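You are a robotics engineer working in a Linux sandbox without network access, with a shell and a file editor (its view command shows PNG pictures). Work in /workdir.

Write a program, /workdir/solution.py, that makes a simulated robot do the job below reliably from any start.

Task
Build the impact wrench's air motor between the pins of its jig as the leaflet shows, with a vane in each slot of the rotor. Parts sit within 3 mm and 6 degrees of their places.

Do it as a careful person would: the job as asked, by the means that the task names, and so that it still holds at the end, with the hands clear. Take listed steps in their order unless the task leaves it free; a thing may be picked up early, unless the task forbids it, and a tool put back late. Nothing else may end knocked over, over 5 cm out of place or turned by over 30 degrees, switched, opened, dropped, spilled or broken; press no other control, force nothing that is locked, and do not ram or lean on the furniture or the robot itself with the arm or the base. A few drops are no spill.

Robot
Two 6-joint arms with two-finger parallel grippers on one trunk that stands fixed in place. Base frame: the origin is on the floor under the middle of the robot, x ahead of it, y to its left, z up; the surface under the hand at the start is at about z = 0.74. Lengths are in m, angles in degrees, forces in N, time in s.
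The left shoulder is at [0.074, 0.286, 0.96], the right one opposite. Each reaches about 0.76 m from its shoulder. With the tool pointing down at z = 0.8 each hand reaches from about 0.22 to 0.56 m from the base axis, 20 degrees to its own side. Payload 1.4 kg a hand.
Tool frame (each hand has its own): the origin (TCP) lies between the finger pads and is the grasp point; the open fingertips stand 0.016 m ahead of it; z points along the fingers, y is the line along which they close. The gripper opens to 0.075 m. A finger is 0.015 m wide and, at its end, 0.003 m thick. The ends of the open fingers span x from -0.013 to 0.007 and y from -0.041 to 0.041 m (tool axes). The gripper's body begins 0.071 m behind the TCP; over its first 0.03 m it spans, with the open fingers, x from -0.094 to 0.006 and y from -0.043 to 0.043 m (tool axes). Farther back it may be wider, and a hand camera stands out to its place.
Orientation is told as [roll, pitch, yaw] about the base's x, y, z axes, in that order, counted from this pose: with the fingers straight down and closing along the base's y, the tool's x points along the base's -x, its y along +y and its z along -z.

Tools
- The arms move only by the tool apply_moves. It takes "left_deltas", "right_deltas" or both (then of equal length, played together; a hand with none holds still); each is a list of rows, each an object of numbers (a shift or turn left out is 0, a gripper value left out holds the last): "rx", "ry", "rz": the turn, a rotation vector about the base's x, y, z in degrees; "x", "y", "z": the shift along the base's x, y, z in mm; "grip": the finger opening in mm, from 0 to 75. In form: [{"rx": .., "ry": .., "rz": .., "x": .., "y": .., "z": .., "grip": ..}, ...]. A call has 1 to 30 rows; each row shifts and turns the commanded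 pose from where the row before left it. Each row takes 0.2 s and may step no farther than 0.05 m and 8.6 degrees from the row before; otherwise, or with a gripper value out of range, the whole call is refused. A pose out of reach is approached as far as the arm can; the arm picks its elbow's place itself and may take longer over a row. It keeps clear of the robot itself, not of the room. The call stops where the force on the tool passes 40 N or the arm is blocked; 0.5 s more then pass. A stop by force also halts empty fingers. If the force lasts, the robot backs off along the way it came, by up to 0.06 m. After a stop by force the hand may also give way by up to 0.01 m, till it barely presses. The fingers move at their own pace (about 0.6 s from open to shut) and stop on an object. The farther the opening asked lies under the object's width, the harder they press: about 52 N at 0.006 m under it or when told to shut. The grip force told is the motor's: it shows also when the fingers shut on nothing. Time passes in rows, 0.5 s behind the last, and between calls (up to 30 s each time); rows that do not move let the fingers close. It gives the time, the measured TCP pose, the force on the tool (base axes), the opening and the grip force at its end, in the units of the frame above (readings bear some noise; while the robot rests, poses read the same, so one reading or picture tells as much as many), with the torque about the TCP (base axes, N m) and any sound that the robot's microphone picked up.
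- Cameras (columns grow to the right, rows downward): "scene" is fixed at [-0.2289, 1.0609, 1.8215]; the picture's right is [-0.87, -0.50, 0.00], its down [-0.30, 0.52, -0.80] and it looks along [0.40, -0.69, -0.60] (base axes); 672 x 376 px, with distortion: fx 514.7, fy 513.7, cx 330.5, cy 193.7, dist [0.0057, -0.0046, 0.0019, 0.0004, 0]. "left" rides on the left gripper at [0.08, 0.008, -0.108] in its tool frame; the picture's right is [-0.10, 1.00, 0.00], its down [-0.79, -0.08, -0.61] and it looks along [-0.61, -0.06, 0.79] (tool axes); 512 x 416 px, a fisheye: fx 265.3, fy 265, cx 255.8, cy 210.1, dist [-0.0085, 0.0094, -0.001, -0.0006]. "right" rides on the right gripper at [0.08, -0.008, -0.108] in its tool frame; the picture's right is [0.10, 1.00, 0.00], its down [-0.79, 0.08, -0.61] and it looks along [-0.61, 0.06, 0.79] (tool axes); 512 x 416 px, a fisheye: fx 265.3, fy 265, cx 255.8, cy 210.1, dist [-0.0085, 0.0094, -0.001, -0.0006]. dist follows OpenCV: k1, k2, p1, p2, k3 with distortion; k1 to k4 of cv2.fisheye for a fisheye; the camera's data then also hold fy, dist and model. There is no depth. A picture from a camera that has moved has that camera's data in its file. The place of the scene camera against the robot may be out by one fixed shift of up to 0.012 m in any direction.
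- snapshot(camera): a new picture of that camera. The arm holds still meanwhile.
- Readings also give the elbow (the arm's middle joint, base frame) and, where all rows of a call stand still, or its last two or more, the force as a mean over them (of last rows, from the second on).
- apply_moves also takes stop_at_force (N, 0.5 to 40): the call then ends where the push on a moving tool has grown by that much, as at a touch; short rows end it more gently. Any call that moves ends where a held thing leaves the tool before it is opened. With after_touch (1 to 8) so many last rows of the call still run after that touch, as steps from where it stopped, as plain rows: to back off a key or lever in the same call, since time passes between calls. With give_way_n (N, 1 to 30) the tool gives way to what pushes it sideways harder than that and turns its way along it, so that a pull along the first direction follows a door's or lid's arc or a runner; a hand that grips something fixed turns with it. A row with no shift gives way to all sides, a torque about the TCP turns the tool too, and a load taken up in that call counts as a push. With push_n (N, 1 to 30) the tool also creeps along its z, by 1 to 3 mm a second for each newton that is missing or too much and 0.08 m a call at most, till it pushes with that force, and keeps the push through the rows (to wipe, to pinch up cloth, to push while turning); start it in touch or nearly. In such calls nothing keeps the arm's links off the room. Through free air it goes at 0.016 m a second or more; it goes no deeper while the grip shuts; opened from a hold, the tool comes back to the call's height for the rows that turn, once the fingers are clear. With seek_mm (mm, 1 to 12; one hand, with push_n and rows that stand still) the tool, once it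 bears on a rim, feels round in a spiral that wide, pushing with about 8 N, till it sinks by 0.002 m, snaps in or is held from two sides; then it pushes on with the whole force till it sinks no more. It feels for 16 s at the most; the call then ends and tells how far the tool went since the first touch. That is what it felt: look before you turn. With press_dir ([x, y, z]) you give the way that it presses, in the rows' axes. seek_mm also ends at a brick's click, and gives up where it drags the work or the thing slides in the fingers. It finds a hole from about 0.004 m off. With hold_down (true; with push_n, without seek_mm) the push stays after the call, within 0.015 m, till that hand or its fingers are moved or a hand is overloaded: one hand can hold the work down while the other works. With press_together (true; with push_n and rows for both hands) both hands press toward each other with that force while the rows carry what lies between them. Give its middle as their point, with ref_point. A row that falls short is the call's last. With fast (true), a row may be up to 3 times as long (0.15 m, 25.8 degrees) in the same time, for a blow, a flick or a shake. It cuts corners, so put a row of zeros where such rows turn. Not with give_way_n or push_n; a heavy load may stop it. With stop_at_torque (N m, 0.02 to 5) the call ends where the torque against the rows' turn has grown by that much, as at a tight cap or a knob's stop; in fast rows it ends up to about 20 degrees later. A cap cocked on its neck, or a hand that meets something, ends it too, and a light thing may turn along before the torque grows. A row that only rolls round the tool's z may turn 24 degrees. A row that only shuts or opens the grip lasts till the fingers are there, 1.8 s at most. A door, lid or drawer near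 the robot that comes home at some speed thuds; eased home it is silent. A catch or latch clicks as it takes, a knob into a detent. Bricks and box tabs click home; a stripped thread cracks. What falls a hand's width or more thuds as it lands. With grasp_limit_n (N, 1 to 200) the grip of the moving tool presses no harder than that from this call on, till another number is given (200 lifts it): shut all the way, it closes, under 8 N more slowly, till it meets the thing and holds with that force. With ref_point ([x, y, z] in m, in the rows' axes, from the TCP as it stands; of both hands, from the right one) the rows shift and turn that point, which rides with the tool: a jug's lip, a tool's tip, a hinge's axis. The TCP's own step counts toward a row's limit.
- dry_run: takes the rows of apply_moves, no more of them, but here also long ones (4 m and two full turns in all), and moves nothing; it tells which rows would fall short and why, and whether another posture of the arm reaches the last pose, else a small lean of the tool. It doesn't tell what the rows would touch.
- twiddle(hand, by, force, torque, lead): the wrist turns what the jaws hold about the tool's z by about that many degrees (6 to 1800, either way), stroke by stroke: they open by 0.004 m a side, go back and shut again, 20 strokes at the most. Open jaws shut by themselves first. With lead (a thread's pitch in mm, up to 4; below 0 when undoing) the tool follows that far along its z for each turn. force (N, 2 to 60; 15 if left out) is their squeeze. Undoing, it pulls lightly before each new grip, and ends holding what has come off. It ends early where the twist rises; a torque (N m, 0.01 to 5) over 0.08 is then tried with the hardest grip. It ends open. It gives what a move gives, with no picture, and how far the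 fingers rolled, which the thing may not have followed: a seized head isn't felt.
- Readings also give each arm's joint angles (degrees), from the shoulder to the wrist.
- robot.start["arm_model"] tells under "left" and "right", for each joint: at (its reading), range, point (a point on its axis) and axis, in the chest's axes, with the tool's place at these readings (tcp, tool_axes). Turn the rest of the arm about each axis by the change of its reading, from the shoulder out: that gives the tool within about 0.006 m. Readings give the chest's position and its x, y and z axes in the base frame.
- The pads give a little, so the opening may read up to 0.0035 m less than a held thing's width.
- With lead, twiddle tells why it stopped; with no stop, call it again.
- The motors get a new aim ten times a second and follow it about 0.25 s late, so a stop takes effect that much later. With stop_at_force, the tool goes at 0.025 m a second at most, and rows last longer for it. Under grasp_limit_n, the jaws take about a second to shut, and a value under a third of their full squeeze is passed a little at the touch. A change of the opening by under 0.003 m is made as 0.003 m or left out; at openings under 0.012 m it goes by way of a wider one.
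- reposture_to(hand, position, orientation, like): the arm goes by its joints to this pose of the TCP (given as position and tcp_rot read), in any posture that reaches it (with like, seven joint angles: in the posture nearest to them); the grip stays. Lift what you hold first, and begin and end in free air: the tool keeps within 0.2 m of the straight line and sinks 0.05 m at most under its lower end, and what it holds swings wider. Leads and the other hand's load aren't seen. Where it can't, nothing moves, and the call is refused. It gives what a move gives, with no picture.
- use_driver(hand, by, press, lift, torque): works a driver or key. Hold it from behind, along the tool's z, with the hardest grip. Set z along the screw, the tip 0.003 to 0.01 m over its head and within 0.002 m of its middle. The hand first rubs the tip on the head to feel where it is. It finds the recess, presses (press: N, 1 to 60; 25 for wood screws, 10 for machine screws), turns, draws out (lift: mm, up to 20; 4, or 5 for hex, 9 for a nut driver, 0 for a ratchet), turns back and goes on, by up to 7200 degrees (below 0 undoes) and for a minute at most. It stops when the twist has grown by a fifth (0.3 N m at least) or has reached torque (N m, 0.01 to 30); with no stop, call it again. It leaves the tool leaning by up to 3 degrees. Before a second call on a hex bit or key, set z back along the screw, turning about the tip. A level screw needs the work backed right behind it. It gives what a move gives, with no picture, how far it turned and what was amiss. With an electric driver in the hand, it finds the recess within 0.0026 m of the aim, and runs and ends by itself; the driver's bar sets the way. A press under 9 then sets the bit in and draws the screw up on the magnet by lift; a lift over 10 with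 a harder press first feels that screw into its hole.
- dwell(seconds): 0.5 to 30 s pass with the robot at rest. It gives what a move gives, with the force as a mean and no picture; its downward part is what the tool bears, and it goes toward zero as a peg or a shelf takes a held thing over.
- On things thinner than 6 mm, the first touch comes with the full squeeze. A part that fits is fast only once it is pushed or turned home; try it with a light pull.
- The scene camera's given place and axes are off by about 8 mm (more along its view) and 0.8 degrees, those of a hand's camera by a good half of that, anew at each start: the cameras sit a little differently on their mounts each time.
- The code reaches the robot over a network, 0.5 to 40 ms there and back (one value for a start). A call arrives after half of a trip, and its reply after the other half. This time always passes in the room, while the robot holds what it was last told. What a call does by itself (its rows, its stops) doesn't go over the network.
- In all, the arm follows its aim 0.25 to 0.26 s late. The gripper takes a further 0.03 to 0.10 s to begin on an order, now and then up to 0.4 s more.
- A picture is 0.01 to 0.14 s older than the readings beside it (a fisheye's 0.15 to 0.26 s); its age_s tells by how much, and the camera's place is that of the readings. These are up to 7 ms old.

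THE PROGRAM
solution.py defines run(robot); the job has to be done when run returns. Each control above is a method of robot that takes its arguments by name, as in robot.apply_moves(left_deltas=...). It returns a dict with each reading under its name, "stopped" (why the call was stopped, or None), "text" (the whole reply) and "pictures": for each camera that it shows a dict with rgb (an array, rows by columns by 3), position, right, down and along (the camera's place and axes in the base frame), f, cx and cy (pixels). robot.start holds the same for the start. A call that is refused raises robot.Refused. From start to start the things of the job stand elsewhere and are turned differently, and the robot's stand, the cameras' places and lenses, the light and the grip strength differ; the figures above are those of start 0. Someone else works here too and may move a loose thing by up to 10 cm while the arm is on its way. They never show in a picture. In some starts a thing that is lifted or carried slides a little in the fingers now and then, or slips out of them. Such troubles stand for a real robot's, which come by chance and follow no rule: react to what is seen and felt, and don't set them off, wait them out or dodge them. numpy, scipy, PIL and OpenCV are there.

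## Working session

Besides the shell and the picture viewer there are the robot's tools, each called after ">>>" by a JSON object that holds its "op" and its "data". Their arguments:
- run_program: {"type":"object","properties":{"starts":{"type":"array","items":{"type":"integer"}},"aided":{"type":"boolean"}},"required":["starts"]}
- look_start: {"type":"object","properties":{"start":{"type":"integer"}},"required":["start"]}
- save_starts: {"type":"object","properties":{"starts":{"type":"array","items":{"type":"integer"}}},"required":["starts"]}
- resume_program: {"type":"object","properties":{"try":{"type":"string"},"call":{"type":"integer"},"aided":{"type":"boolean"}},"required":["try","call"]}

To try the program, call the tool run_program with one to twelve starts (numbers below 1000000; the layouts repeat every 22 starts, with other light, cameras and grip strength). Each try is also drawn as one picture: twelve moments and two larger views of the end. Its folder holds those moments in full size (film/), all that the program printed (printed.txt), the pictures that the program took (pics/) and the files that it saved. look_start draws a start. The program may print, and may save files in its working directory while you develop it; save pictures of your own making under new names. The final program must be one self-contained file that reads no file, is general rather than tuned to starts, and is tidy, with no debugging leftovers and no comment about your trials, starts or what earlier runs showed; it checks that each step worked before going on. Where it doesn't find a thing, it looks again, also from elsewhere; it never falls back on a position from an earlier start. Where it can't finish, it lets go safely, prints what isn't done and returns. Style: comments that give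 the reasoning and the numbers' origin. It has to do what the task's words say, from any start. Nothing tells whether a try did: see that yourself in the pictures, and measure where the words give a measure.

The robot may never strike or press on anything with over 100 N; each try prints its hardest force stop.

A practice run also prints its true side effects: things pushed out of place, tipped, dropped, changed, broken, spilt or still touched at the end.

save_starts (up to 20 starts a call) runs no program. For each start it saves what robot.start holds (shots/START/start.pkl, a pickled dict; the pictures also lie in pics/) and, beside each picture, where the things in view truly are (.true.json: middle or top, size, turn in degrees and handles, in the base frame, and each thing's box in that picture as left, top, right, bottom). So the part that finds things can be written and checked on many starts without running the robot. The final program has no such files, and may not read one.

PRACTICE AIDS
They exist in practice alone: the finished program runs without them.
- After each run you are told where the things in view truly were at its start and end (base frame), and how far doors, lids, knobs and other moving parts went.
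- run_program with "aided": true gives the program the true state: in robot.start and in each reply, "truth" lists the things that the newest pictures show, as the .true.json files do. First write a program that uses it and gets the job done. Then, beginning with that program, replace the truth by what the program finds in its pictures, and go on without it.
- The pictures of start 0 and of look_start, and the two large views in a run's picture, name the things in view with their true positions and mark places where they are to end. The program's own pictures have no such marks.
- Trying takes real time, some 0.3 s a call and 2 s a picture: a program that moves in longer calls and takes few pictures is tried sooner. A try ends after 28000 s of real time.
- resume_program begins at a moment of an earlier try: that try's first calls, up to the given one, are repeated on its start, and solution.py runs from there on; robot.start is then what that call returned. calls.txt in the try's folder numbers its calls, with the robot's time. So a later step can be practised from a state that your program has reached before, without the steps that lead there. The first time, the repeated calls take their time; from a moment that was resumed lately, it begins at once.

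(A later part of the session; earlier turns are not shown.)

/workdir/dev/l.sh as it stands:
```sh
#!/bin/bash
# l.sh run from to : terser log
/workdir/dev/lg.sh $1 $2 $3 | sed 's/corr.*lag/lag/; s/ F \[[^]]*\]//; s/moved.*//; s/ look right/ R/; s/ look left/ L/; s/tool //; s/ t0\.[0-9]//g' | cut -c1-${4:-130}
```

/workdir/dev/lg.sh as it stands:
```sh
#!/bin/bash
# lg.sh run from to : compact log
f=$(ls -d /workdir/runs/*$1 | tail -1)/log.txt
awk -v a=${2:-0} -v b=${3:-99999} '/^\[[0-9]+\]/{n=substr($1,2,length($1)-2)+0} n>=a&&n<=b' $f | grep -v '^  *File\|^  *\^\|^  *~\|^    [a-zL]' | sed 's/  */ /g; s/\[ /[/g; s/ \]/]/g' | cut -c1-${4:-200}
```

>>> {"op": "run_program", "data": {"starts": [139,146,147,148,149,150,133,141], "aided": true}}

```text
start 139: the program ran to its end; ended at 636 s after 361 calls; force stops 0; side effects: none; picture: runs/023_start139/film.png
truly, at the start (base frame, m): black end plate middle [0.434, 0.062, 0.746], turned 62.0 degrees; motor cylinder middle [0.385, -0.106, 0.76], turned 159.0 degrees; slotted rotor middle [0.642, -0.141, 0.767], turned -37.0 degrees; bronze end plate middle [0.592, 0.179, 0.746], turned 27.0 degrees; fibre vane middle [0.453, -0.105, 0.764], turned -90.0 degrees; fibre vane middle [0.498, -0.105, 0.764], turned -90.0 degrees; fibre vane middle [0.453, -0.14, 0.764], turned -90.0 degrees; fibre vane middle [0.498, -0.14, 0.764], turned -90.0 degrees; fibre vane middle [0.453, -0.175, 0.764], turned -90.0 degrees; fibre vane middle [0.498, -0.175, 0.764], turned -90.0 degrees; chisel grease pot middle [0.396, -0.337, 0.76], turned -90.0 degrees; vane rack middle [0.516, -0.14, 0.749], turned -90.0 degrees; care kit tray middle [0.231, -0.432, 0.752], turned -90.0 degrees; spare motor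 brush middle [0.471, -0.377, 0.754], turned -90.0 degrees; red pot lid middle [0.398, -0.427, 0.745], turned 90.0 degrees; spare motor brush middle [0.471, -0.437, 0.754], turned -90.0 degrees
truly, at the end (base frame, m): black end plate middle [0.551, 0.006, 0.762], turned 91.0 degrees; motor cylinder middle [0.551, 0.005, 0.788], turned -90.0 degrees; slotted rotor middle [0.424, 0.002, 0.758], turned -17.0 degrees; bronze end plate middle [0.592, 0.179, 0.746], turned 27.0 degrees; fibre vane middle [0.453, -0.105, 0.764], turned -90.0 degrees; fibre vane middle [0.498, -0.105, 0.764], turned -90.0 degrees; fibre vane middle [0.453, -0.14, 0.764], turned -90.0 degrees; fibre vane middle [0.498, -0.14, 0.764], turned -90.0 degrees; fibre vane middle [0.453, -0.175, 0.764], turned -90.0 degrees; fibre vane middle [0.498, -0.175, 0.764], turned -90.0 degrees; care kit tray middle [0.231, -0.432, 0.752], turned -90.0 degrees; chisel grease pot middle [0.396, -0.337, 0.76], turned -90.0 degrees; small oil bottle middle [0.396, -0.507, 0.783], turned -90.0 degrees; red pot lid middle [0.398, -0.427, 0.745], turned 90.0 degrees; steel planet gear middle [0.416, 0.354, 0.746], turned -90.0 degrees; spare motor brush middle [0.471, -0.377, 0.754], turned -90.0 degrees
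143 the rotor is not where it was; looking again
198 the rotor is not where it was; looking again
253 the rotor is not where it was; looking again
306 the rotor is not where it was; looking again
358 the rotor is not where it was; looking again
361 not done: rotor, vane, vane, vane, vane, vane, vane, bronze end plate

start 146: the program ran to its end; ended at 737 s after 462 calls; force stops 0; side effects: none; picture: runs/023_start146/film.png
truly, at the start (base frame, m): black end plate middle [0.432, 0.063, 0.746], turned -136.0 degrees; motor cylinder middle [0.44, 0.189, 0.76], turned 153.0 degrees; slotted rotor middle [0.622, -0.148, 0.758], turned 87.0 degrees; bronze end plate middle [0.595, 0.113, 0.746], turned -62.0 degrees; fibre vane middle [0.418, -0.088, 0.764], turned -92.0 degrees; fibre vane middle [0.463, -0.09, 0.764], turned -92.0 degrees; fibre vane middle [0.417, -0.123, 0.764], turned -92.0 degrees; fibre vane middle [0.462, -0.125, 0.764], turned -92.0 degrees; fibre vane middle [0.415, -0.158, 0.764], turned -92.0 degrees; fibre vane middle [0.46, -0.16, 0.764], turned -92.0 degrees; vane rack middle [0.48, -0.125, 0.749], turned -92.0 degrees; chisel grease pot middle [0.396, -0.337, 0.76], turned -90.0 degrees; care kit tray middle [0.231, -0.432, 0.752], turned -90.0 degrees; steel planet gear middle [0.416, 0.354, 0.746], turned -90.0 degrees; spare motor brush middle [0.471, -0.377, 0.754], turned -90.0 degrees; red pot lid middle [0.398, -0.427, 0.745], turned 90.0 degrees
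truly, at the end (base frame, m): black end plate middle [0.551, 0.006, 0.762], turned -90.0 degrees; motor cylinder middle [0.551, 0.006, 0.788], turned -90.0 degrees; slotted rotor middle [0.578, 0.164, 0.758], turned -40.0 degrees; bronze end plate middle [0.595, 0.113, 0.746], turned -62.0 degrees; fibre vane middle [0.418, -0.088, 0.764], turned -92.0 degrees; fibre vane middle [0.463, -0.09, 0.764], turned -92.0 degrees; fibre vane middle [0.417, -0.123, 0.764], turned -92.0 degrees; fibre vane middle [0.462, -0.125, 0.764], turned -92.0 degrees; fibre vane middle [0.415, -0.158, 0.764], turned -92.0 degrees; fibre vane middle [0.46, -0.16, 0.764], turned -92.0 degrees; care kit tray middle [0.231, -0.432, 0.752], turned -90.0 degrees; small oil bottle middle [0.396, -0.507, 0.783], turned -90.0 degrees; chisel grease pot middle [0.396, -0.337, 0.76], turned -90.0 degrees; red pot lid middle [0.398, -0.427, 0.745], turned 90.0 degrees; spare motor brush middle [0.471, -0.437, 0.754], turned -90.0 degrees; spare motor brush middle [0.471, -0.377, 0.754], turned -90.0 degrees
202 the rotor has slipped from the fingers; looking again
292 the hand doesn't get to the rotor; looking again
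343 the rotor is not where it was; looking again
411 the rotor has slipped from the fingers; looking again
459 no hand can bring the rotor to its place; looking again
462 not done: rotor, vane, vane, vane, vane, vane, vane, bronze end plate

start 147: the program ran to its end; ended at 733 s after 558 calls; force stops 0; side effects: none; picture: runs/023_start147/film.png
truly, at the start (base frame, m): black end plate middle [0.414, 0.136, 0.746], turned -109.0 degrees; motor cylinder middle [0.537, 0.15, 0.76], turned 120.0 degrees; slotted rotor middle [0.508, -0.125, 0.783], turned -79.0 degrees; bronze end plate middle [0.401, 0.016, 0.746], turned 14.0 degrees; fibre vane middle [0.392, -0.112, 0.764], turned -79.0 degrees; fibre vane middle [0.436, -0.103, 0.764], turned -79.0 degrees; fibre vane middle [0.399, -0.146, 0.764], turned -79.0 degrees; fibre vane middle [0.443, -0.138, 0.764], turned -79.0 degrees; fibre vane middle [0.406, -0.181, 0.764], turned -79.0 degrees; fibre vane middle [0.45, -0.172, 0.764], turned -79.0 degrees; steel planet gear middle [0.366, 0.406, 0.746], turned -90.0 degrees; steel planet gear middle [0.366, 0.458, 0.746], turned -90.0 degrees; chisel grease pot middle [0.346, -0.337, 0.76], turned -90.0 degrees; steel planet gear middle [0.366, 0.354, 0.746], turned -90.0 degrees; steel planet gear middle [0.366, 0.51, 0.746], turned -90.0 degrees; bronze planet gear middle [0.421, 0.453, 0.745], turned -90.0 degrees
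truly, at the end (base frame, m): black end plate middle [0.501, 0.005, 0.762], turned -90.0 degrees; motor cylinder middle [0.501, 0.005, 0.788], turned -90.0 degrees; slotted rotor middle [0.501, 0.005, 0.793], turned -151.0 degrees; bronze end plate middle [0.501, 0.005, 0.814], turned -90.0 degrees; care kit tray middle [0.181, -0.432, 0.752], turned -90.0 degrees; chisel grease pot middle [0.346, -0.337, 0.76], turned -90.0 degrees; steel planet gear middle [0.366, 0.406, 0.746], turned -90.0 degrees; steel planet gear middle [0.366, 0.458, 0.746], turned -90.0 degrees; steel planet gear middle [0.366, 0.354, 0.746], turned -90.0 degrees; red pot lid middle [0.348, -0.428, 0.745], turned 90.0 degrees; small oil bottle middle [0.346, -0.507, 0.783], turned -90.0 degrees; steel planet gear middle [0.366, 0.51, 0.746], turned -90.0 degrees; small ball bearing middle [0.421, 0.405, 0.744], turned -90.0 degrees; spare motor brush middle [0.421, -0.377, 0.754], turned -90.0 degrees; spare motor brush middle [0.421, -0.437, 0.754], turned -90.0 degrees; knurled nut middle [0.476, 0.44, 0.749], turned 90.0 degrees
558 the air motor is built

start 148: the program ran to its end; ended at 748 s after 590 calls; force stops 0; side effects: none; picture: runs/023_start148/film.png
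truly, at the start (base frame, m): black end plate middle [0.372, 0.136, 0.746], turned 120.0 degrees; motor cylinder middle [0.47, 0.339, 0.76], turned 137.0 degrees; slotted rotor middle [0.46, -0.115, 0.783], turned -95.0 degrees; bronze end plate middle [0.47, 0.222, 0.746], turned -31.0 degrees; fibre vane middle [0.353, -0.071, 0.764], turned -95.0 degrees; fibre vane middle [0.397, -0.075, 0.764], turned -95.0 degrees; fibre vane middle [0.35, -0.106, 0.764], turned -95.0 degrees; fibre vane middle [0.395, -0.11, 0.764], turned -95.0 degrees; fibre vane middle [0.347, -0.141, 0.764], turned -95.0 degrees; fibre vane middle [0.392, -0.144, 0.764], turned -95.0 degrees; chisel grease pot middle [0.346, -0.287, 0.76], turned -90.0 degrees; vane rack middle [0.413, -0.111, 0.749], turned -95.0 degrees; spare motor brush middle [0.421, -0.327, 0.754], turned -90.0 degrees; care kit tray middle [0.181, -0.382, 0.752], turned -90.0 degrees; red pot lid middle [0.348, -0.377, 0.745], turned 90.0 degrees; spare motor brush middle [0.421, -0.387, 0.754], turned -90.0 degrees
truly, at the end (base frame, m): black end plate middle [0.501, 0.055, 0.762], turned 89.0 degrees; motor cylinder middle [0.501, 0.055, 0.788], turned -90.0 degrees; slotted rotor middle [0.501, 0.055, 0.793], turned 149.0 degrees; bronze end plate middle [0.501, 0.055, 0.814], turned 89.0 degrees; small oil bottle middle [0.346, -0.457, 0.783], turned -90.0 degrees; red pot lid middle [0.348, -0.377, 0.745], turned 90.0 degrees; care kit tray middle [0.181, -0.382, 0.752], turned -90.0 degrees; steel planet gear middle [0.366, 0.404, 0.746], turned -90.0 degrees; steel planet gear middle [0.366, 0.456, 0.746], turned -90.0 degrees; chisel grease pot middle [0.346, -0.287, 0.76], turned -90.0 degrees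; steel planet gear middle [0.366, 0.508, 0.746], turned -90.0 degrees; spare motor brush middle [0.421, -0.387, 0.754], turned -90.0 degrees; spare motor brush middle [0.421, -0.327, 0.754], turned -90.0 degrees; small ball bearing middle [0.421, 0.455, 0.744], turned -90.0 degrees; steel planet gear middle [0.366, 0.56, 0.746], turned -90.0 degrees; bronze planet gear middle [0.421, 0.503, 0.745], turned -90.0 degrees
590 the air motor is built

start 149: the program ran to its end; ended at 930 s after 688 calls; force stops 0; side effects: none; picture: runs/023_start149/film.png
truly, at the start (base frame, m): black end plate middle [0.447, 0.164, 0.746], turned -135.0 degrees; motor cylinder middle [0.458, 0.265, 0.76], turned 7.0 degrees; slotted rotor middle [0.583, -0.098, 0.762], turned -102.0 degrees; bronze end plate middle [0.393, 0.047, 0.746], turned -54.0 degrees; fibre vane middle [0.391, -0.06, 0.764], turned -94.0 degrees; fibre vane middle [0.436, -0.063, 0.764], turned -94.0 degrees; fibre vane middle [0.389, -0.094, 0.764], turned -94.0 degrees; fibre vane middle [0.434, -0.098, 0.764], turned -94.0 degrees; fibre vane middle [0.386, -0.129, 0.764], turned -94.0 degrees; fibre vane middle [0.431, -0.133, 0.764], turned -94.0 degrees; vane rack middle [0.452, -0.099, 0.749], turned -94.0 degrees; chisel grease pot middle [0.346, -0.287, 0.76], turned -90.0 degrees; spare motor brush middle [0.421, -0.327, 0.754], turned -90.0 degrees; red pot lid middle [0.348, -0.377, 0.745], turned 90.0 degrees; care kit tray middle [0.181, -0.382, 0.752], turned -90.0 degrees; steel planet gear middle [0.366, 0.404, 0.746], turned -90.0 degrees
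truly, at the end (base frame, m): black end plate middle [0.501, 0.055, 0.762], turned -90.0 degrees; motor cylinder middle [0.501, 0.055, 0.788], turned -90.0 degrees; slotted rotor middle [0.501, 0.055, 0.793], turned 30.0 degrees; bronze end plate middle [0.501, 0.055, 0.814], turned -91.0 degrees; small oil bottle middle [0.346, -0.457, 0.783], turned -90.0 degrees; red pot lid middle [0.348, -0.377, 0.745], turned 90.0 degrees; steel planet gear middle [0.366, 0.404, 0.746], turned -90.0 degrees; spare motor brush middle [0.421, -0.387, 0.754], turned -90.0 degrees; chisel grease pot middle [0.346, -0.287, 0.76], turned -90.0 degrees; steel planet gear middle [0.366, 0.456, 0.746], turned -90.0 degrees; care kit tray middle [0.181, -0.382, 0.752], turned -90.0 degrees; spare motor brush middle [0.421, -0.327, 0.754], turned -90.0 degrees; steel planet gear middle [0.366, 0.508, 0.746], turned -90.0 degrees; small ball bearing middle [0.421, 0.455, 0.744], turned -90.0 degrees; bronze planet gear middle [0.421, 0.503, 0.745], turned -90.0 degrees; steel planet gear middle [0.366, 0.56, 0.746], turned -90.0 degrees
139 the hand doesn't get to the rotor; looking again
200 the hand doesn't get to the rotor; looking again
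688 the air motor is built

start 150: the program ran to its end; ended at 1065 s after 717 calls; force stops 0; side effects: none; picture: runs/023_start150/film.png
truly, at the start (base frame, m): black end plate middle [0.384, 0.111, 0.746], turned 101.0 degrees; motor cylinder middle [0.493, 0.127, 0.76], turned -112.0 degrees; slotted rotor middle [0.548, -0.148, 0.758], turned -123.0 degrees; bronze end plate middle [0.391, 0.025, 0.746], turned -100.0 degrees; fibre vane middle [0.371, -0.062, 0.764], turned -110.0 degrees; fibre vane middle [0.414, -0.078, 0.764], turned -110.0 degrees; fibre vane middle [0.359, -0.095, 0.764], turned -110.0 degrees; fibre vane middle [0.402, -0.111, 0.764], turned -110.0 degrees; fibre vane middle [0.347, -0.128, 0.764], turned -110.0 degrees; fibre vane middle [0.39, -0.144, 0.764], turned -110.0 degrees; steel planet gear middle [0.366, 0.406, 0.746], turned -90.0 degrees; steel planet gear middle [0.366, 0.458, 0.746], turned -90.0 degrees; chisel grease pot middle [0.346, -0.337, 0.76], turned -90.0 degrees; steel planet gear middle [0.366, 0.354, 0.746], turned -90.0 degrees; steel planet gear middle [0.366, 0.51, 0.746], turned -90.0 degrees; vane rack middle [0.419, -0.117, 0.749], turned -110.0 degrees
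truly, at the end (base frame, m): black end plate middle [0.501, 0.005, 0.762], turned 89.0 degrees; motor cylinder middle [0.501, 0.005, 0.788], turned -90.0 degrees; slotted rotor middle [0.501, 0.005, 0.793], turned 30.0 degrees; bronze end plate middle [0.501, 0.005, 0.814], turned -91.0 degrees; fibre vane middle [0.512, 0.012, 0.788], turned -150.0 degrees; fibre vane middle [0.49, -0.002, 0.788], turned 33.0 degrees; fibre vane middle [0.501, -0.007, 0.788], turned -88.0 degrees; fibre vane middle [0.501, 0.019, 0.788], turned 93.0 degrees; fibre vane middle [0.49, 0.012, 0.788], turned -27.0 degrees; small oil bottle middle [0.346, -0.507, 0.783], turned -90.0 degrees; chisel grease pot middle [0.346, -0.337, 0.76], turned -90.0 degrees; care kit tray middle [0.181, -0.432, 0.752], turned -90.0 degrees; red pot lid middle [0.348, -0.428, 0.745], turned 90.0 degrees; spare motor brush middle [0.421, -0.437, 0.754], turned -90.0 degrees; spare motor brush middle [0.421, -0.377, 0.754], turned -90.0 degrees; black planet carrier middle [0.546, 0.412, 0.773], turned -90.0 degrees
40 the black end plate is not where it was; looking again
194 the rotor is not where it was; looking again
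257 the hand doesn't get to the rotor; looking again
717 the air motor is built

start 133: the program ran to its end; ended at 788 s after 621 calls; force stops 0; side effects: none; picture: runs/023_start133/film.png
truly, at the start (base frame, m): black end plate middle [0.428, 0.088, 0.746], turned 80.0 degrees; motor cylinder middle [0.523, 0.197, 0.76], turned 137.0 degrees; slotted rotor middle [0.617, -0.074, 0.776], turned 3.0 degrees; bronze end plate middle [0.435, 0.272, 0.746], turned -178.0 degrees; fibre vane middle [0.436, -0.084, 0.764], turned -79.0 degrees; fibre vane middle [0.48, -0.076, 0.764], turned -79.0 degrees; fibre vane middle [0.443, -0.118, 0.764], turned -79.0 degrees; fibre vane middle [0.487, -0.11, 0.764], turned -79.0 degrees; fibre vane middle [0.449, -0.153, 0.764], turned -79.0 degrees; fibre vane middle [0.493, -0.145, 0.764], turned -79.0 degrees; chisel grease pot middle [0.396, -0.287, 0.76], turned -90.0 degrees; vane rack middle [0.505, -0.107, 0.749], turned -79.0 degrees; care kit tray middle [0.231, -0.382, 0.752], turned -90.0 degrees; spare motor brush middle [0.471, -0.327, 0.754], turned -90.0 degrees; red pot lid middle [0.398, -0.378, 0.745], turned 90.0 degrees; spare motor brush middle [0.471, -0.387, 0.754], turned -90.0 degrees
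truly, at the end (base frame, m): black end plate middle [0.551, 0.055, 0.762], turned 90.0 degrees; motor cylinder middle [0.551, 0.055, 0.788], turned -90.0 degrees; slotted rotor middle [0.551, 0.055, 0.793], turned -150.0 degrees; bronze end plate middle [0.551, 0.055, 0.814], turned 90.0 degrees; care kit tray middle [0.231, -0.382, 0.752], turned -90.0 degrees; small oil bottle middle [0.396, -0.457, 0.783], turned -90.0 degrees; red pot lid middle [0.398, -0.378, 0.745], turned 90.0 degrees; chisel grease pot middle [0.396, -0.287, 0.76], turned -90.0 degrees; spare motor brush middle [0.471, -0.387, 0.754], turned -90.0 degrees; spare motor brush middle [0.471, -0.327, 0.754], turned -90.0 degrees; black planet carrier middle [0.596, 0.462, 0.773], turned -90.0 degrees; motor pinion middle [0.596, 0.398, 0.772], turned -90.0 degrees; shaft rack middle [0.596, 0.47, 0.753], turned -90.0 degrees
31 the black end plate is not where it was; looking again
621 the air motor is built

start 141: the program ran to its end; ended at 846 s after 613 calls; force stops 0; side effects: none; picture: runs/023_start141/film.png
truly, at the start (base frame, m): black end plate middle [0.387, 0.239, 0.746], turned -80.0 degrees; motor cylinder middle [0.516, 0.159, 0.76], turned 85.0 degrees; slotted rotor middle [0.565, -0.124, 0.776], turned 24.0 degrees; bronze end plate middle [0.35, -0.019, 0.746], turned -115.0 degrees; fibre vane middle [0.363, -0.13, 0.764], turned -92.0 degrees; fibre vane middle [0.408, -0.131, 0.764], turned -92.0 degrees; fibre vane middle [0.362, -0.165, 0.764], turned -92.0 degrees; fibre vane middle [0.407, -0.166, 0.764], turned -92.0 degrees; fibre vane middle [0.361, -0.2, 0.764], turned -92.0 degrees; fibre vane middle [0.406, -0.201,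 0.764], turned -92.0 degrees; chisel grease pot middle [0.346, -0.337, 0.76], turned -90.0 degrees; vane rack middle [0.425, -0.167, 0.749], turned -92.0 degrees; spare motor brush middle [0.421, -0.377, 0.754], turned -90.0 degrees; red pot lid middle [0.348, -0.428, 0.745], turned 90.0 degrees; care kit tray middle [0.181, -0.432, 0.752], turned -90.0 degrees; spare motor brush middle [0.421, -0.437, 0.754], turned -90.0 degrees
truly, at the end (base frame, m): black end plate middle [0.501, 0.005, 0.762], turned -91.0 degrees; motor cylinder middle [0.501, 0.005, 0.788], turned -91.0 degrees; slotted rotor middle [0.501, 0.005, 0.793], turned 90.0 degrees; bronze end plate middle [0.501, 0.005, 0.814], turned -89.0 degrees; chisel grease pot middle [0.346, -0.337, 0.76], turned -90.0 degrees; small oil bottle middle [0.346, -0.507, 0.783], turned -90.0 degrees; red pot lid middle [0.348, -0.428, 0.745], turned 90.0 degrees; spare motor brush middle [0.421, -0.377, 0.754], turned -90.0 degrees; spare motor brush middle [0.421, -0.437, 0.754], turned -90.0 degrees; care kit tray middle [0.181, -0.432, 0.752], turned -90.0 degrees; black planet carrier middle [0.546, 0.412, 0.773], turned -90.0 degrees; vane rack middle [0.425, -0.167, 0.749], turned -92.0 degrees; motor pinion middle [0.546, 0.348, 0.772], turned -90.0 degrees; shaft rack middle [0.546, 0.42, 0.753], turned -90.0 degrees
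42 the black end plate has slipped from the fingers; looking again
613 the air motor is built
```

```bash
cd /workdir && python dev/stat.py 023 20; dev/l.sh 023_start139 95 200 170
```

```text
133 L1 lag 4 cpu 76 high@[] lowsee 
    31:the black end plate is not where it was | 107:black slid [-1 0 2 -1 -2 -1] | 148:cylinder slid [1 0 -2 3 -1 4] | 621:the air motor is built
139 L7 lag 6 cpu 93 high@[] lowsee 
    61:black slid [-1 0 2 1 -1 1] | 143:the rotor is not where it was | 198:the rotor is not where it was | 253:the rotor is not where it was | 306:the rotor is not where it was | 358:the rotor is not where it was | 361:not done: rotor, vane, vane, vane, vane, vane, vane, bronze end plate
141 L9 lag 4 cpu 91 high@[] lowsee 
    42:STOP/SOUND apply_moves stopped in row 8 (left hand): the held thing left the tool; the commanded pose is now t | 42:the black end plate has slipped from the fingers | 106:black slid [2 0 -2 0 0 1] | 613:the air motor is built
146 L14 lag 5 cpu 114 high@[101, 120, 141, 147, 150] lowsee 276:0.43 289:0.49
    73:black slid [-2 0 3 0 0 0] | 104:(in) the cylinder has gone down beside its place | 126:cylinder slid [4 0 -4 0 0 0] | 126:(in) he cylinder has gone down beside its place | 129:cylinder slid [-3 0 4 0 0 0] | 153:cylinder gripscore 0.38/194 | 202:STOP/SOUND apply_moves stopped in row 9 (left hand): the held thing left the tool; the commanded pose is now t | 202:the rotor has slipped from the fingers | 292:the hand doesn't get to the rotor | 343:the rotor is not where it was | 411:STOP/SOUND apply_moves stopped in row 8 (left hand): the held thing left the tool; the commanded pose is now t | 411:the rotor has slipped from the fingers | 459:no hand can bring the rotor to its place | 462:not done: rotor, vane, vane, vane, vane, vane, vane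, bronze end plate
147 L15 lag 4 cpu 79 high@[89, 98] lowsee 
    77:cylinder slid1 [1 0 4 -1 -2 -2] | 558:the air motor is built
148 L16 lag 4 cpu 88 high@[89, 95, 107, 113, 580, 583] lowsee 
    98:cylinder slid [-6 1 6 0 -2 3] | 98:(in) he cylinder has gone down beside its place | 101:cylinder slid [5 -1 -6 -1 1 -4] | 590:the air motor is built
149 L17 lag 4 cpu 120 high@[] lowsee 127:0.47 130:0.49 139:0.48 254:0.47
    139:the hand doesn't get to the rotor | 200:the hand doesn't get to the rotor | 688:the air motor is built
150 L18 lag 5 cpu 138 high@[] lowsee 245:0.44 248:0.44 251:0.45 254:0.45 257:0.47
    40:the black end plate is not where it was | 194:the rotor is not where it was | 257:the hand doesn't get to the rotor | 717:the air motor is built
[97] grip 0.70/235 [-0.1 0. 0.1 -0. -0.1 -0.]
[97] R A [-4.5 -5.3 122.1] lag [-0. -0.2 0.7] open 53.6 held [-0.7 0.2 87.1] y-89.9
[97] miss [-0.2 -0.7 -0.4 -0.2 0.2 0.1]
[97] >> lower [0. 0. 77.5] y-90.0
[100] grip 0.70/233 [0. -0. -0. 0. -0. 0.2]
[100] R A [-3.7 -5.3 113.1] lag [-0.4 0.2 1.3] open 53.6 held [-0.1 0.1 78.1] y-90.1
[100] miss [-0.1 -0.1 0.6 -0.3 0.1 -0.1]
[100] << lower 0.6
[100] >> seat [0. 0. 28.] y-90.0
[100] >> lower [0. 0. 28.] y-90.0
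[103] grip 0.62/189 [-0. -0. 0. -0.2 0.3 -0.5]
[103] R A [-3.4 -5.2 64.] lag [0.1 -0.7 1.4] open 53.6 held [0.1 0.1 29.] y-89.6
[103] miss [-0.1 0.1 1. -0.6 -0.5 0.4]
[103] << lower 1.0
[103] >> let_go
[107] R A [2.5 -2.4 101.7] lag [6. 2.7 4.3] open 63.7 
[107] see_seated cylinder True 0.71/198 [0.2 0.1 28.1] y-89.1 
[107] STEP ['rotor'] 8 
[107] plan rotor none 0.0s
[107] plan rotor right merit 103 pick yaw -2 lean 36 set yaw 73 lean 5 goal [-135.7 -27.2 17.9] y113.8 t90.0 0.1s
[107] >> close_on
[112] R - [89. -148. 71.7] lag [-1.1 -0.1 -2.6] open 59.5 
[112] see rotor True 0.71/182 [70.1 -147.5 15.] y40.0 t61.9 
[115] R - [85. -148.3 44.5] lag [1.3 -0.7 0.1] open 59.5 
[115] see rotor True 0.72/206 [70. -147.5 14.4] y39.9 t61.6 
[118] R - [81.2 -147.8 30.4] lag [0. -0.7 -0.9] open 59.5 
[118] see rotor True 0.73/184 [70.2 -147.4 15.] y40.2 t62.0 
[121] R - [83. -146.6 32.4] lag [0.2 0.3 -0.4] open 59.5 
[121] see rotor True 0.72/189 [70.2 -147.1 14.8] y39.8 t60.9 
[123] >> set_down [-135.7 -27.2 17.9] y113.8 t90.0
[126] grip 0.66/212 [-2.1 0. -2.2 -0.2 2. -0.3]
[126] R A [-132.5 -11.3 42.9] lag [-0.6 -2.6 1.3] open 35.7 held [-137.6 -28.3 36.] y114.4 t91.9
[127] >> let_go
[131] R A [-128.7 -8.6 63.4] lag [1.1 -0.8 -2.8] open 45.5 
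[131] see rotor True 0.69/222 [-135.1 -26.6 16.5] y115.2 t90.5 
[131] plan rotor left merit 45 pick yaw 73 lean -41 set yaw 18 lean 50 goal [0. 0. 28.] y60.0 0.1s
[131] >> close_on
[137] L A [-120.9 30.7 50.7] lag [-0.5 -0.1 -1.] open 33.9 
[137] see rotor True 0.58/181 [-135.9 -26.7 16.] y127.7 t89.7 
[140] L A [-115.8 29.4 37.5] lag [-0.9 0.3 1.3] open 33.9 
[140] see rotor True 0.59/177 [-135. -27.6 17.2] y115.6 t90.7 
[143] L A [-117.5 30.5 25.4] lag [-0.7 -0.2 2.2] open 33.9 
[143] see rotor False 0.38/295 [-136.2 -26.9 15.] y119.8 t89.5 
[143] << TROUBLE close_on the rotor is not where it was
[143] PRINT the rotor is not where it was; looking again
[143] STEP ['rotor'] 8 doubt
[148] L A [-2.4 -0.6 119.8] lag [-2.5 -0.1 1.3] open 33.9 
[148] see_seated rotor False 0.23/187 [2. -2.1 28.7] y120.1 
[152] R A [3.6 -4.4 117.8] lag [2.2 -1.2 -1.1] open 45.5 
[152] see_seated rotor False 0.25/69 [-1. 4.5 29.4] y115.6 
[182] find rack True [-36.2 -146.3 0.1] y-90.3 t1.0 cpu 33
[182] find bronze end plate True [39.6 174.2 1.4] y27.7 t1.1 cpu 34
[186] L A [-133.8 -14.2 119.6] lag [-1.7 0.4 0.9] open 74.5 
[189] L A [-135.2 -13.9 117.3] lag [-1.6 1. 0.4] open 74.5 
[193] R A [-131.5 -13.2 115.4] lag [0.8 2. -1.9] open 74.5 
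[193] find rotor True [-134.7 -27.1 15.3] y52.6 t89.4 cpu 43
[193] STEP ['rotor'] 8 
[193] plan rotor left merit 52 pick yaw 73 lean -44 set yaw 10 lean 45 goal [0. 0. 28.] y-10.0 0.1s
[193] >> close_on
[198] L A [-118.8 31.8 51.1] lag [-2.1 0.4 -0.9] open 34.7 
[198] see rotor False 0.36/296 [-135.9 -28.7 13.4] y58.2 t92.1 
[198] << TROUBLE close_on the rotor is not where it was
[198] PRINT the rotor is not where it was; looking again
[198] STEP ['rotor'] 8 doubt
```

```bash
cd /workdir && python dev/show.py 023_start139 3 440 131,137,140,143,198,253 Rotor && cp tmp/a.png tmp/b.png && python dev/show.py 023_start139 3 440 137,143,198 - nomarks && python dev/stack.py b a; cat dev/stack.py
```

```text
import cv2,numpy as np,sys
ims=[cv2.imread('/workdir/tmp/'+n+'.png') for n in sys.argv[1:]]
w=max(a.shape[1] for a in ims); cv2.imwrite('/workdir/tmp/a.png',np.vstack([np.pad(x,((0,0),(0,w-x.shape[1]),(0,0))) for x in ims]))
```

View /workdir/tmp/a.png

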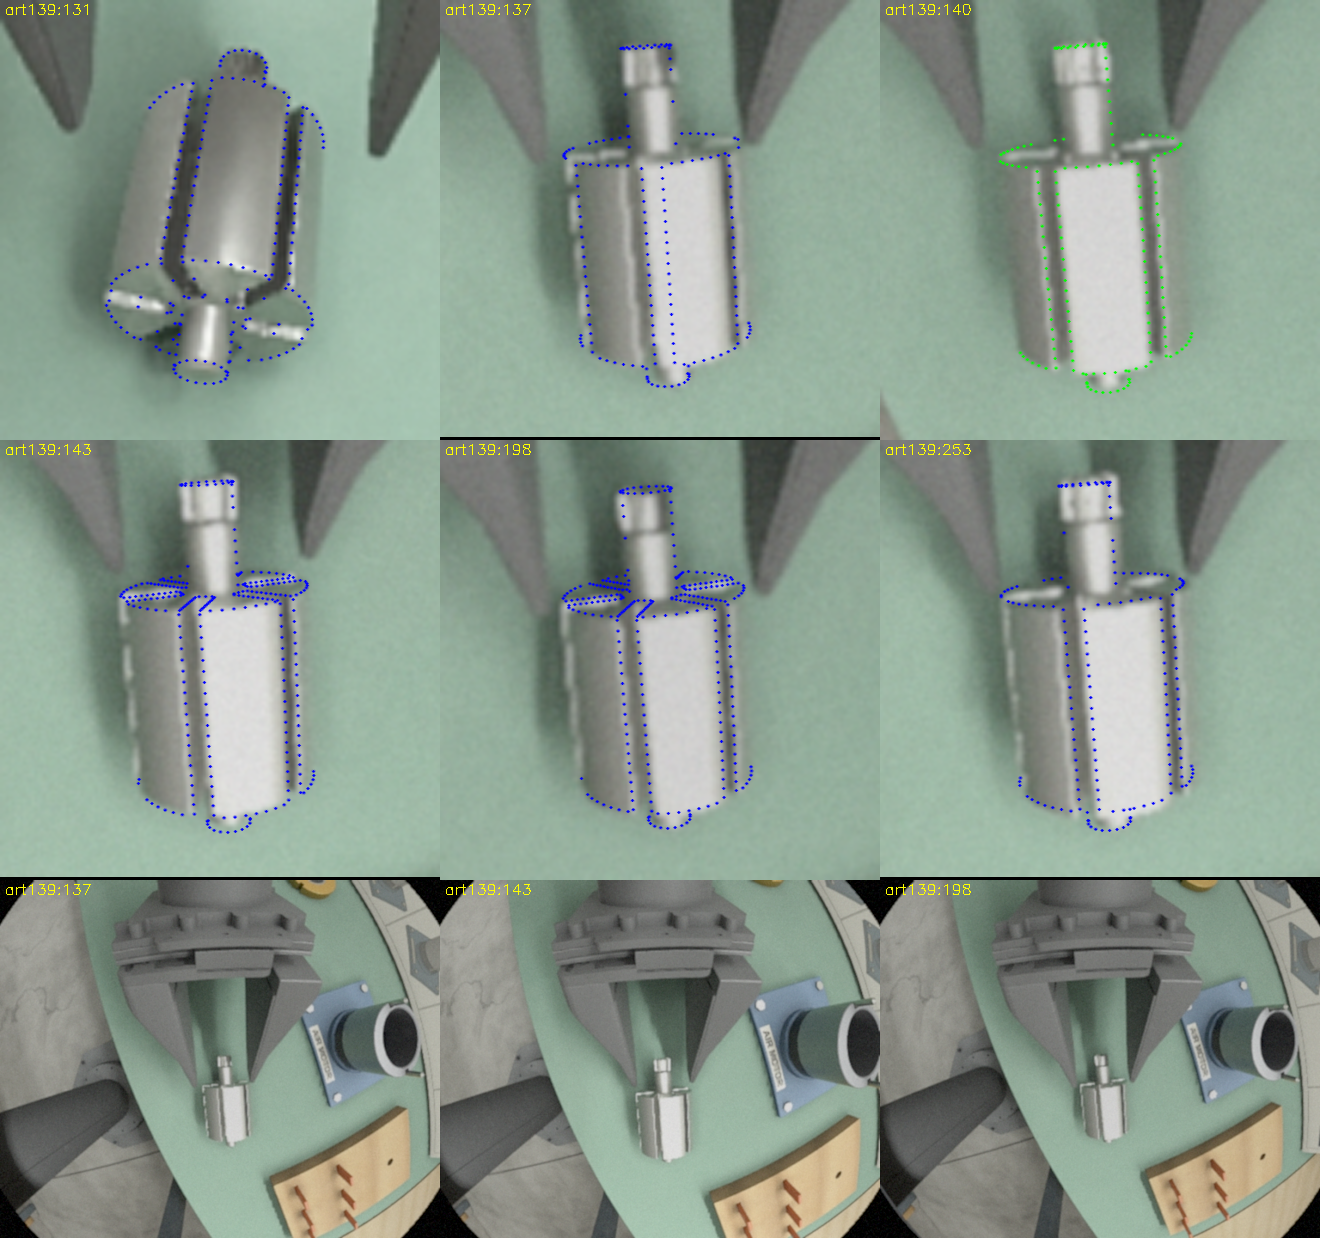

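```bash
cd /workdir && dev/l.sh 023_start146 160 462 150 | grep -v "find rack\|find bronze\|grip 0" | head -120
```

```text
[163] R - [60.2 -152.5 72.6] lag [0.2 0.1 3.2] open 60.0 
[163] see rotor True 0.71/211 [46.5 -150.7 16.7] y31.9 t90.3 
[166] R - [59.1 -152.1 31.1] lag [-0.9 -0.8 0.7] open 60.0 
[166] see rotor True 0.68/212 [46.6 -150.5 17.1] y31.8 t90.3 
[169] R - [61.4 -150.5 24.1] lag [0.2 -0.4 0.8] open 60.0 
[169] see rotor True 0.61/211 [47.2 -153. 17.5] y31.6 t90.1 
[172] R - [59.3 -154.4 22.] lag [-1.5 -1.1 -1.7] open 60.0 
[172] see rotor True 0.56/210 [47.2 -153. 18.] y31.9 t90.2 
[175] R - [62.6 -152.9 27.3] lag [0.3 -0.4 0.6] open 60.0 
[175] see rotor True 0.60/212 [46.8 -152.8 17.6] y31.3 t90.3 
[177] >> set_down [-70.2 75. 18.] y106.7 t90.0
[180] R A [-70.6 84.5 39.8] lag [-3.6 -3.9 -1.8] open 35.4 held [-75.8 69.3 30.5] y105.4 t91.5
[181] >> let_go
[185] R - [-61.9 93.3 70.5] lag [0.6 0.1 -0.8] open 45.4 
[185] see rotor True 0.74/212 [-71.2 75. 17.8] y105.1 t90.9 
[185] plan rotor left merit 43 pick yaw 72 lean -41 set yaw -3 lean 50 goal [0. 0. 28.] y30.0 0.1s
[185] >> close_on
[190] L A [-51.3 131.6 53.7] lag [-0.2 -2.2 1.1] open 33.5 
[190] see rotor True 0.71/173 [-69. 75.8 16.7] y106.2 t90.3 
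[193] L A [-50.4 131.7 37.8] lag [0.3 -2.3 3.8] open 33.5 
[193] see rotor True 0.69/176 [-69.3 75.3 16.3] y105.9 t90.7 
[196] L A [-49.6 131.5 23.] lag [1.3 -2.5 2.9] open 33.5 
[196] see rotor True 0.73/176 [-69.3 75.2 15.9] y106.2 t90.8 
[199] L A [-50.8 131.2 24.1] lag [1.9 -3.1 3.2] open 33.5 
[199] see rotor True 0.71/178 [-69.1 75.4 16.6] y106.1 t90.7 
[202] STOP/SOUND apply_moves stopped in row 9 (left hand): the held thing left the tool; the commanded pose is now the measured one ['heard: thud']
[202] PRINT the rotor has slipped from the fingers; looking again
[202] STEP ['rotor'] 8 doubt
[207] L A [0.7 0.4 116.4] lag [-0.3 0.1 -1.8] open 0.0 
[207] see_seated rotor False 0.18/186 [3.9 -1.6 28.9] y11.1 
[211] R A [-0.6 -2.7 115.4] lag [-1.7 -0.7 -3.6] open 45.4 
[211] see_seated rotor False 0.27/57 [3.4 0.8 29.] y-0.0 
[244] L A [-8.9 114.1 120.8] lag [-1.4 -2.6 1.3] open 75.0 
[247] L A [-8.6 115. 116.4] lag [-0.7 0.5 -0.8] open 75.0 
[250] L - [-8.4 115.6 118.4] lag [-0.4 -0.4 0.4] open 75.0 
[250] find rotor True [-33. 96.2 16.5] y28.5 t89.7 cpu 50
[250] STEP ['rotor'] 8 
[250] plan rotor none 0.0s
[250] plan rotor left merit 103 pick yaw 42 lean 15 set yaw 72 lean 15 goal [-112.3 55. 18.] y58.5 t90.0 9.3s
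[250] >> close_on
[254] L A [-21.3 106.5 70.6] lag [-0.9 -0.4 0.7] open 59.8 
[254] see rotor True 0.69/221 [-32.4 96. 16.5] y26.9 t89.5 
[257] L A [-18.5 107.4 35.2] lag [-0.3 -0. 1.2] open 59.8 
[257] see rotor True 0.69/210 [-31.9 96.2 16.5] y26.6 t90.0 
[260] L A [-17.6 109.8 24.8] lag [0.4 0. 1.] open 59.8 
[260] see rotor True 0.71/190 [-31.9 96. 16.6] y26.7 t90.1 
[263] L A [-20.9 107.1 23.9] lag [-1.2 -0.7 -0.7] open 59.8 
[263] see rotor True 0.73/191 [-32.4 95.8 17.6] y26.3 t90.7 
[266] L A [-18.1 107.9 27.4] lag [0.2 -0.5 1.3] open 59.8 
[266] see rotor True 0.69/209 [-32. 95.9 16.9] y26.5 t90.5 
[268] >> set_down [-112.3 55. 18.] y58.5 t90.0
[271] L A [-108.9 71.2 41.9] lag [-1.7 -2. -1.9] open 35.5 held [-114.2 54.8 31.8] y61.0 t89.5
[272] >> let_go
[276] L A [-106.7 73. 70.] lag [-1. -0.1 -1.5] open 45.6 
[276] see rotor True 0.43/222 [-112.7 53.3 13.2] y65.0 t88.6 
[276] plan rotor left merit 52 pick yaw 72 lean -44 set yaw -3 lean 45 goal [0. 0. 28.] y-10.0 0.1s
[276] >> close_on
[280] L A [-95.1 110.9 54.3] lag [-1.6 0.3 2.1] open 33.7 
[280] see rotor True 0.71/203 [-111.8 55.1 14.7] y62.9 t89.7 
[283] L A [-93.4 110.3 32.1] lag [-0.9 0.3 1.8] open 33.7 
[283] see rotor True 0.50/308 [-111.9 55. 15.2] y63.1 t89.4 
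[286] L A [-88.7 114.3 31.6] lag [2.5 -0.2 8.2] open 33.3 
[286] see rotor True 0.54/310 [-111.9 55.2 15.7] y63.0 t89.6 
[289] L A [-91.4 112.1 31.6] lag [4. -0.3 14.5] open 33.2 
[289] see rotor True 0.49/310 [-111.8 55.3 15.9] y63.0 t89.6 
[292] L A [-91.1 112. 31.4] lag [4.2 -0.3 19.6] open 33.2 
[292] see rotor True 0.50/310 [-111.8 55.3 16.1] y63.2 t89.7 
[292] << TROUBLE close_on the hand doesn't get to the rotor
[292] PRINT the hand doesn't get to the rotor; looking again
[292] STEP ['rotor'] 8 doubt
[297] L A [0.2 1.7 114.4] lag [-1.1 1.3 -3.4] open 33.7 
[297] see_seated rotor False 0.21/179 [2. -1.9 28.6] y49.0 
[301] R A [-2.2 -0.1 118.3] lag [-2.9 1.4 0.1] open 75.0 
[301] see_seated rotor False 0.30/57 [3.9 0.4 29.] y63.2 
[333] L A [-108.2 75.7 118.1] lag [-0.4 -0.9 0.5] open 75.0 
[336] L A [-110.2 75.6 116.1] lag [-1.1 0.4 -1.5] open 75.0 
[339] L A [-107.8 75.7 115.2] lag [0.1 -1. -1.7] open 75.0 
[339] find rotor True [-116.8 56.3 24.1] y51.9 t105.5 cpu 78
[339] STEP ['rotor'] 8 
[339] plan rotor left merit 29 pick yaw 68 lean -40 set yaw -4 lean 65 goal [0. 0. 28.] y-20.0 0.0s
[339] >> close_on
[343] L A [-94.2 110.3 47.2] lag [0.5 1.3 -1.1] open 33.7 
[343] see rotor False 0.35/184 [-121.2 56.4 25.9] y61.9 t105.4 
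[343] << TROUBLE close_on the rotor is not where it was
[343] PRINT the rotor is not where it was; looking again
[343] STEP ['rotor'] 8 doubt
[348] L A [0.1 -0.2 115.9] lag [-0.7 -0.4 -1.9] open 33.7 
[348] see_seated rotor False 0.22/198 [2.6 -1.8 28.8] y58.2 
[352] R A [4.3 -4.1 118.] lag [4. -2.8 -0.6] open 75.0 
[352] see_seated rotor False 0.28/67 [-0.2 3.6 28.7] y51.9 
[371] TEXT right hand out of reach, approached as far as the arm can: row 8 (row 8: joint 4 at its end (1 is at the shoulder); short by 0.015 m and 0.
[372] TEXT right hand out of reach, approached as far as the arm can: row 1 (row 1: joint 4 at its end (1 is at the shoulder); short by 0.006 m and 0.
[373] TEXT right hand out of reach, approached as far as the arm can: row 1 (row 1: joint 4 at its end (1 is at the shoulder); short by 0.006 m and 0.
[377] TEXT right hand out of reach, approached as far as the arm can: row 2 (row 2: joint 4 at its end (1 is at the shoulder); short by 0.004 m and 0.
[386] L A [-105.4 82.3 119.9] lag [0.5 -0.3 2.] open 75.0 
[389] L A [-106.8 82.4 119.1] lag [-0.1 -0.2 0.1] open 75.0 
[392] L A [-106.9 81.9 116.5] lag [-0.6 0.1 -1.3] open 75.0 
[392] find rotor True [-116. 56.2 18.1] y-2.3 t92.1 cpu 95
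[392] STEP ['rotor'] 8 
[392] plan rotor left merit 46 pick yaw 70 lean -42 set yaw -7 lean 50 goal [0. 0. 28.] y-80.0 0.1s
[392] >> close_on
[396] L A [-96.5 112.3 50.5] lag [-1.3 -1. -2.8] open 34.0 
[396] see rotor True 0.69/179 [-114.5 55.9 17.1] y-7.0 t90.6 
[399] L A [-97. 111.5 35.6] lag [-0.9 -0.4 -2.4] open 34.0 
[399] see rotor True 0.70/190 [-114.7 56.1 17.1] y-6.5 t89.7 
[402] L A [-94.6 113.9 29.3] lag [0.1 -0.4 0.9] open 34.0 
[402] see rotor True 0.72/174 [-114.7 56.1 15.8] y-5.5 t89.6 
[405] L A [-95.6 112.6 23.2] lag [0.7 0.5 -0.3] open 34.0 
[405] see rotor True 0.76/174 [-114.9 56.3 16.7] y-5.4 t89.6 
[408] L A [-96.9 112.3 27.1] lag [0.4 0.3 1.1] open 34.0 
[408] see rotor True 0.70/181 [-114.8 56.1 15.7] y-5.3 t89.5 
[411] STOP/SOUND apply_moves stopped in row 8 (left hand): the held thing left the tool; the commanded pose is now the measured one ['heard: thud']
[411] PRINT the rotor has slipped from the fingers; looking again
[411] STEP ['rotor'] 8 doubt
[416] L A [2.2 -1. 120.] lag [0.9 -1.3 1.5] open 0.0 
[416] see_seated rotor False 0.29/65 [4.3 -1.4 29.] y0.0 
[421] R A [-0. 1.8 118.4] lag [0. 3. -0.] open 75.0 
[421] see_seated rotor False 0.29/54 [4.3 -0.8 28.9] y0.0 
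[453] L A [12.7 128.9 120.7] lag [0.2 0.2 1.5] open 74.8 
[456] L - [11.6 128.2 116.8] lag [-0.5 0.2 -1.2] open 74.8 
```

```bash
cd /workdir && dev/l.sh 023_start149 118 142 150;  dev/l.sh 023_start150 238 258 150; grep -h "False" runs/02[23]*/log.txt | grep " see " | grep -v "see vane" | cut -c1-60
```

```text
[118] >> let_go
[122] R A [-120.1 55.5 65.4] lag [0. -0.2 -0.7] open 45.5 
[122] see rotor True 0.69/237 [-126.6 43. 16.2] y68.2 t89.6 
[122] plan rotor left merit 41 pick yaw 69 lean -45 set yaw -79 lean 45 goal [0. 0. 28.] y-80.0 0.1s
[122] >> close_on
[127] L A [-104.5 102.4 51.2] lag [-0.4 0.6 -0.6] open 34.3 
[127] see rotor True 0.47/295 [-126.7 42.3 17.6] y68.0 t90.5 
[130] L A [-105. 98.8 36.6] lag [-0.2 0.4 -0.2] open 34.3 
[130] see rotor True 0.49/311 [-127.8 42.3 17.] y70.7 t89.8 
[133] L A [-102.9 98.6 34.5] lag [1.6 0.5 8.6] open 34.1 
[133] see rotor True 0.54/289 [-127.4 42.7 18.1] y69.4 t90.3 
[136] L A [-104.5 99.4 33.4] lag [2.4 1. 15.1] open 33.9 
[136] see rotor True 0.50/303 [-127.6 41.7 15.2] y68.9 t90.3 
[139] L A [-103.2 98.7 34.7] lag [0.3 1.9 22.1] open 33.7 
[139] see rotor True 0.48/286 [-127.8 42.2 16.5] y70.3 t90.0 
[139] << TROUBLE close_on the hand doesn't get to the rotor
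[139] PRINT the hand doesn't get to the rotor; looking again
[139] STEP ['rotor'] 8 doubt
[238] L A [-166.7 189.8 120.1] lag [0.6 -0.5 0.4] open 74.3 
[241] L - [-166.7 191.1 117.5] lag [-0.7 1.1 -0.5] open 74.3 
[241] find rotor True [-181.3 177.9 16.3] y41.3 t89.4 cpu 61
[241] STEP ['rotor'] 8 
[241] plan rotor left merit 47 pick yaw 41 lean -44 set yaw 20 lean 45 goal [0. 0. 28.] y20.0 0.1s
[241] >> close_on
[245] L A [-135.4 218.9 53.3] lag [0.9 -0.1 -1.2] open 34.3 
[245] see rotor True 0.44/295 [-181.8 176.1 15.2] y37.6 t90.0 
[248] L A [-138.7 216.8 35.5] lag [0.6 0.9 0.6] open 34.3 
[248] see rotor True 0.44/311 [-182.8 175.8 13.1] y42.8 t90.0 
[251] L A [-134.2 214.8 29.8] lag [1. -0.6 10.2] open 34.1 
[251] see rotor True 0.45/307 [-180.5 176.4 15.3] y43.8 t89.6 
[254] L A [-133.9 214.2 31.] lag [0.8 -1.1 16.4] open 33.8 
[254] see rotor True 0.45/314 [-181.1 174.6 14.9] y44.8 t91.5 
[257] L A [-132.4 214.6 33.5] lag [1.2 -1.1 25.2] open 33.8 
[257] see rotor True 0.47/307 [-179.9 175.5 15.8] y44.1 t90.4 
[257] << TROUBLE close_on the hand doesn't get to the rotor
[257] PRINT the hand doesn't get to the rotor; looking again
[257] STEP ['rotor'] 8 doubt
[350]   see cylinder False 0.29/87 [15.9  4.5  1.6] y-87.8 t
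[31]   see black end plate False 0.12/143 [-85.9 126.1   2.3
[256]   see rotor False 0.41/296 [-137.   -27.1   17.4] y-6.
[374]   see rotor False 0.38/297 [-140.2  -26.1   18.3] y9.8
[31]   see black end plate False 0.05/142 [-137.2   42.    -
[143]   see rotor False 0.38/295 [-136.2  -26.9   15. ] y119
[198]   see rotor False 0.36/296 [-135.9  -28.7   13.4] y58.
[253]   see rotor False 0.36/296 [-135.9  -28.2   12.5] y-1.
[306]   see rotor False 0.42/298 [-135.8  -26.5   16.7] y8.0
[358]   see rotor False 0.40/297 [-136.   -26.5   16.5] y8.8
[343]   see rotor False 0.35/184 [-121.2   56.4   25.9] y61.
[40]   see black end plate False 0.05/143 [-112.   108.8   -
[194]   see rotor False 0.42/315 [-182.8  177.6   16.7] y106
```

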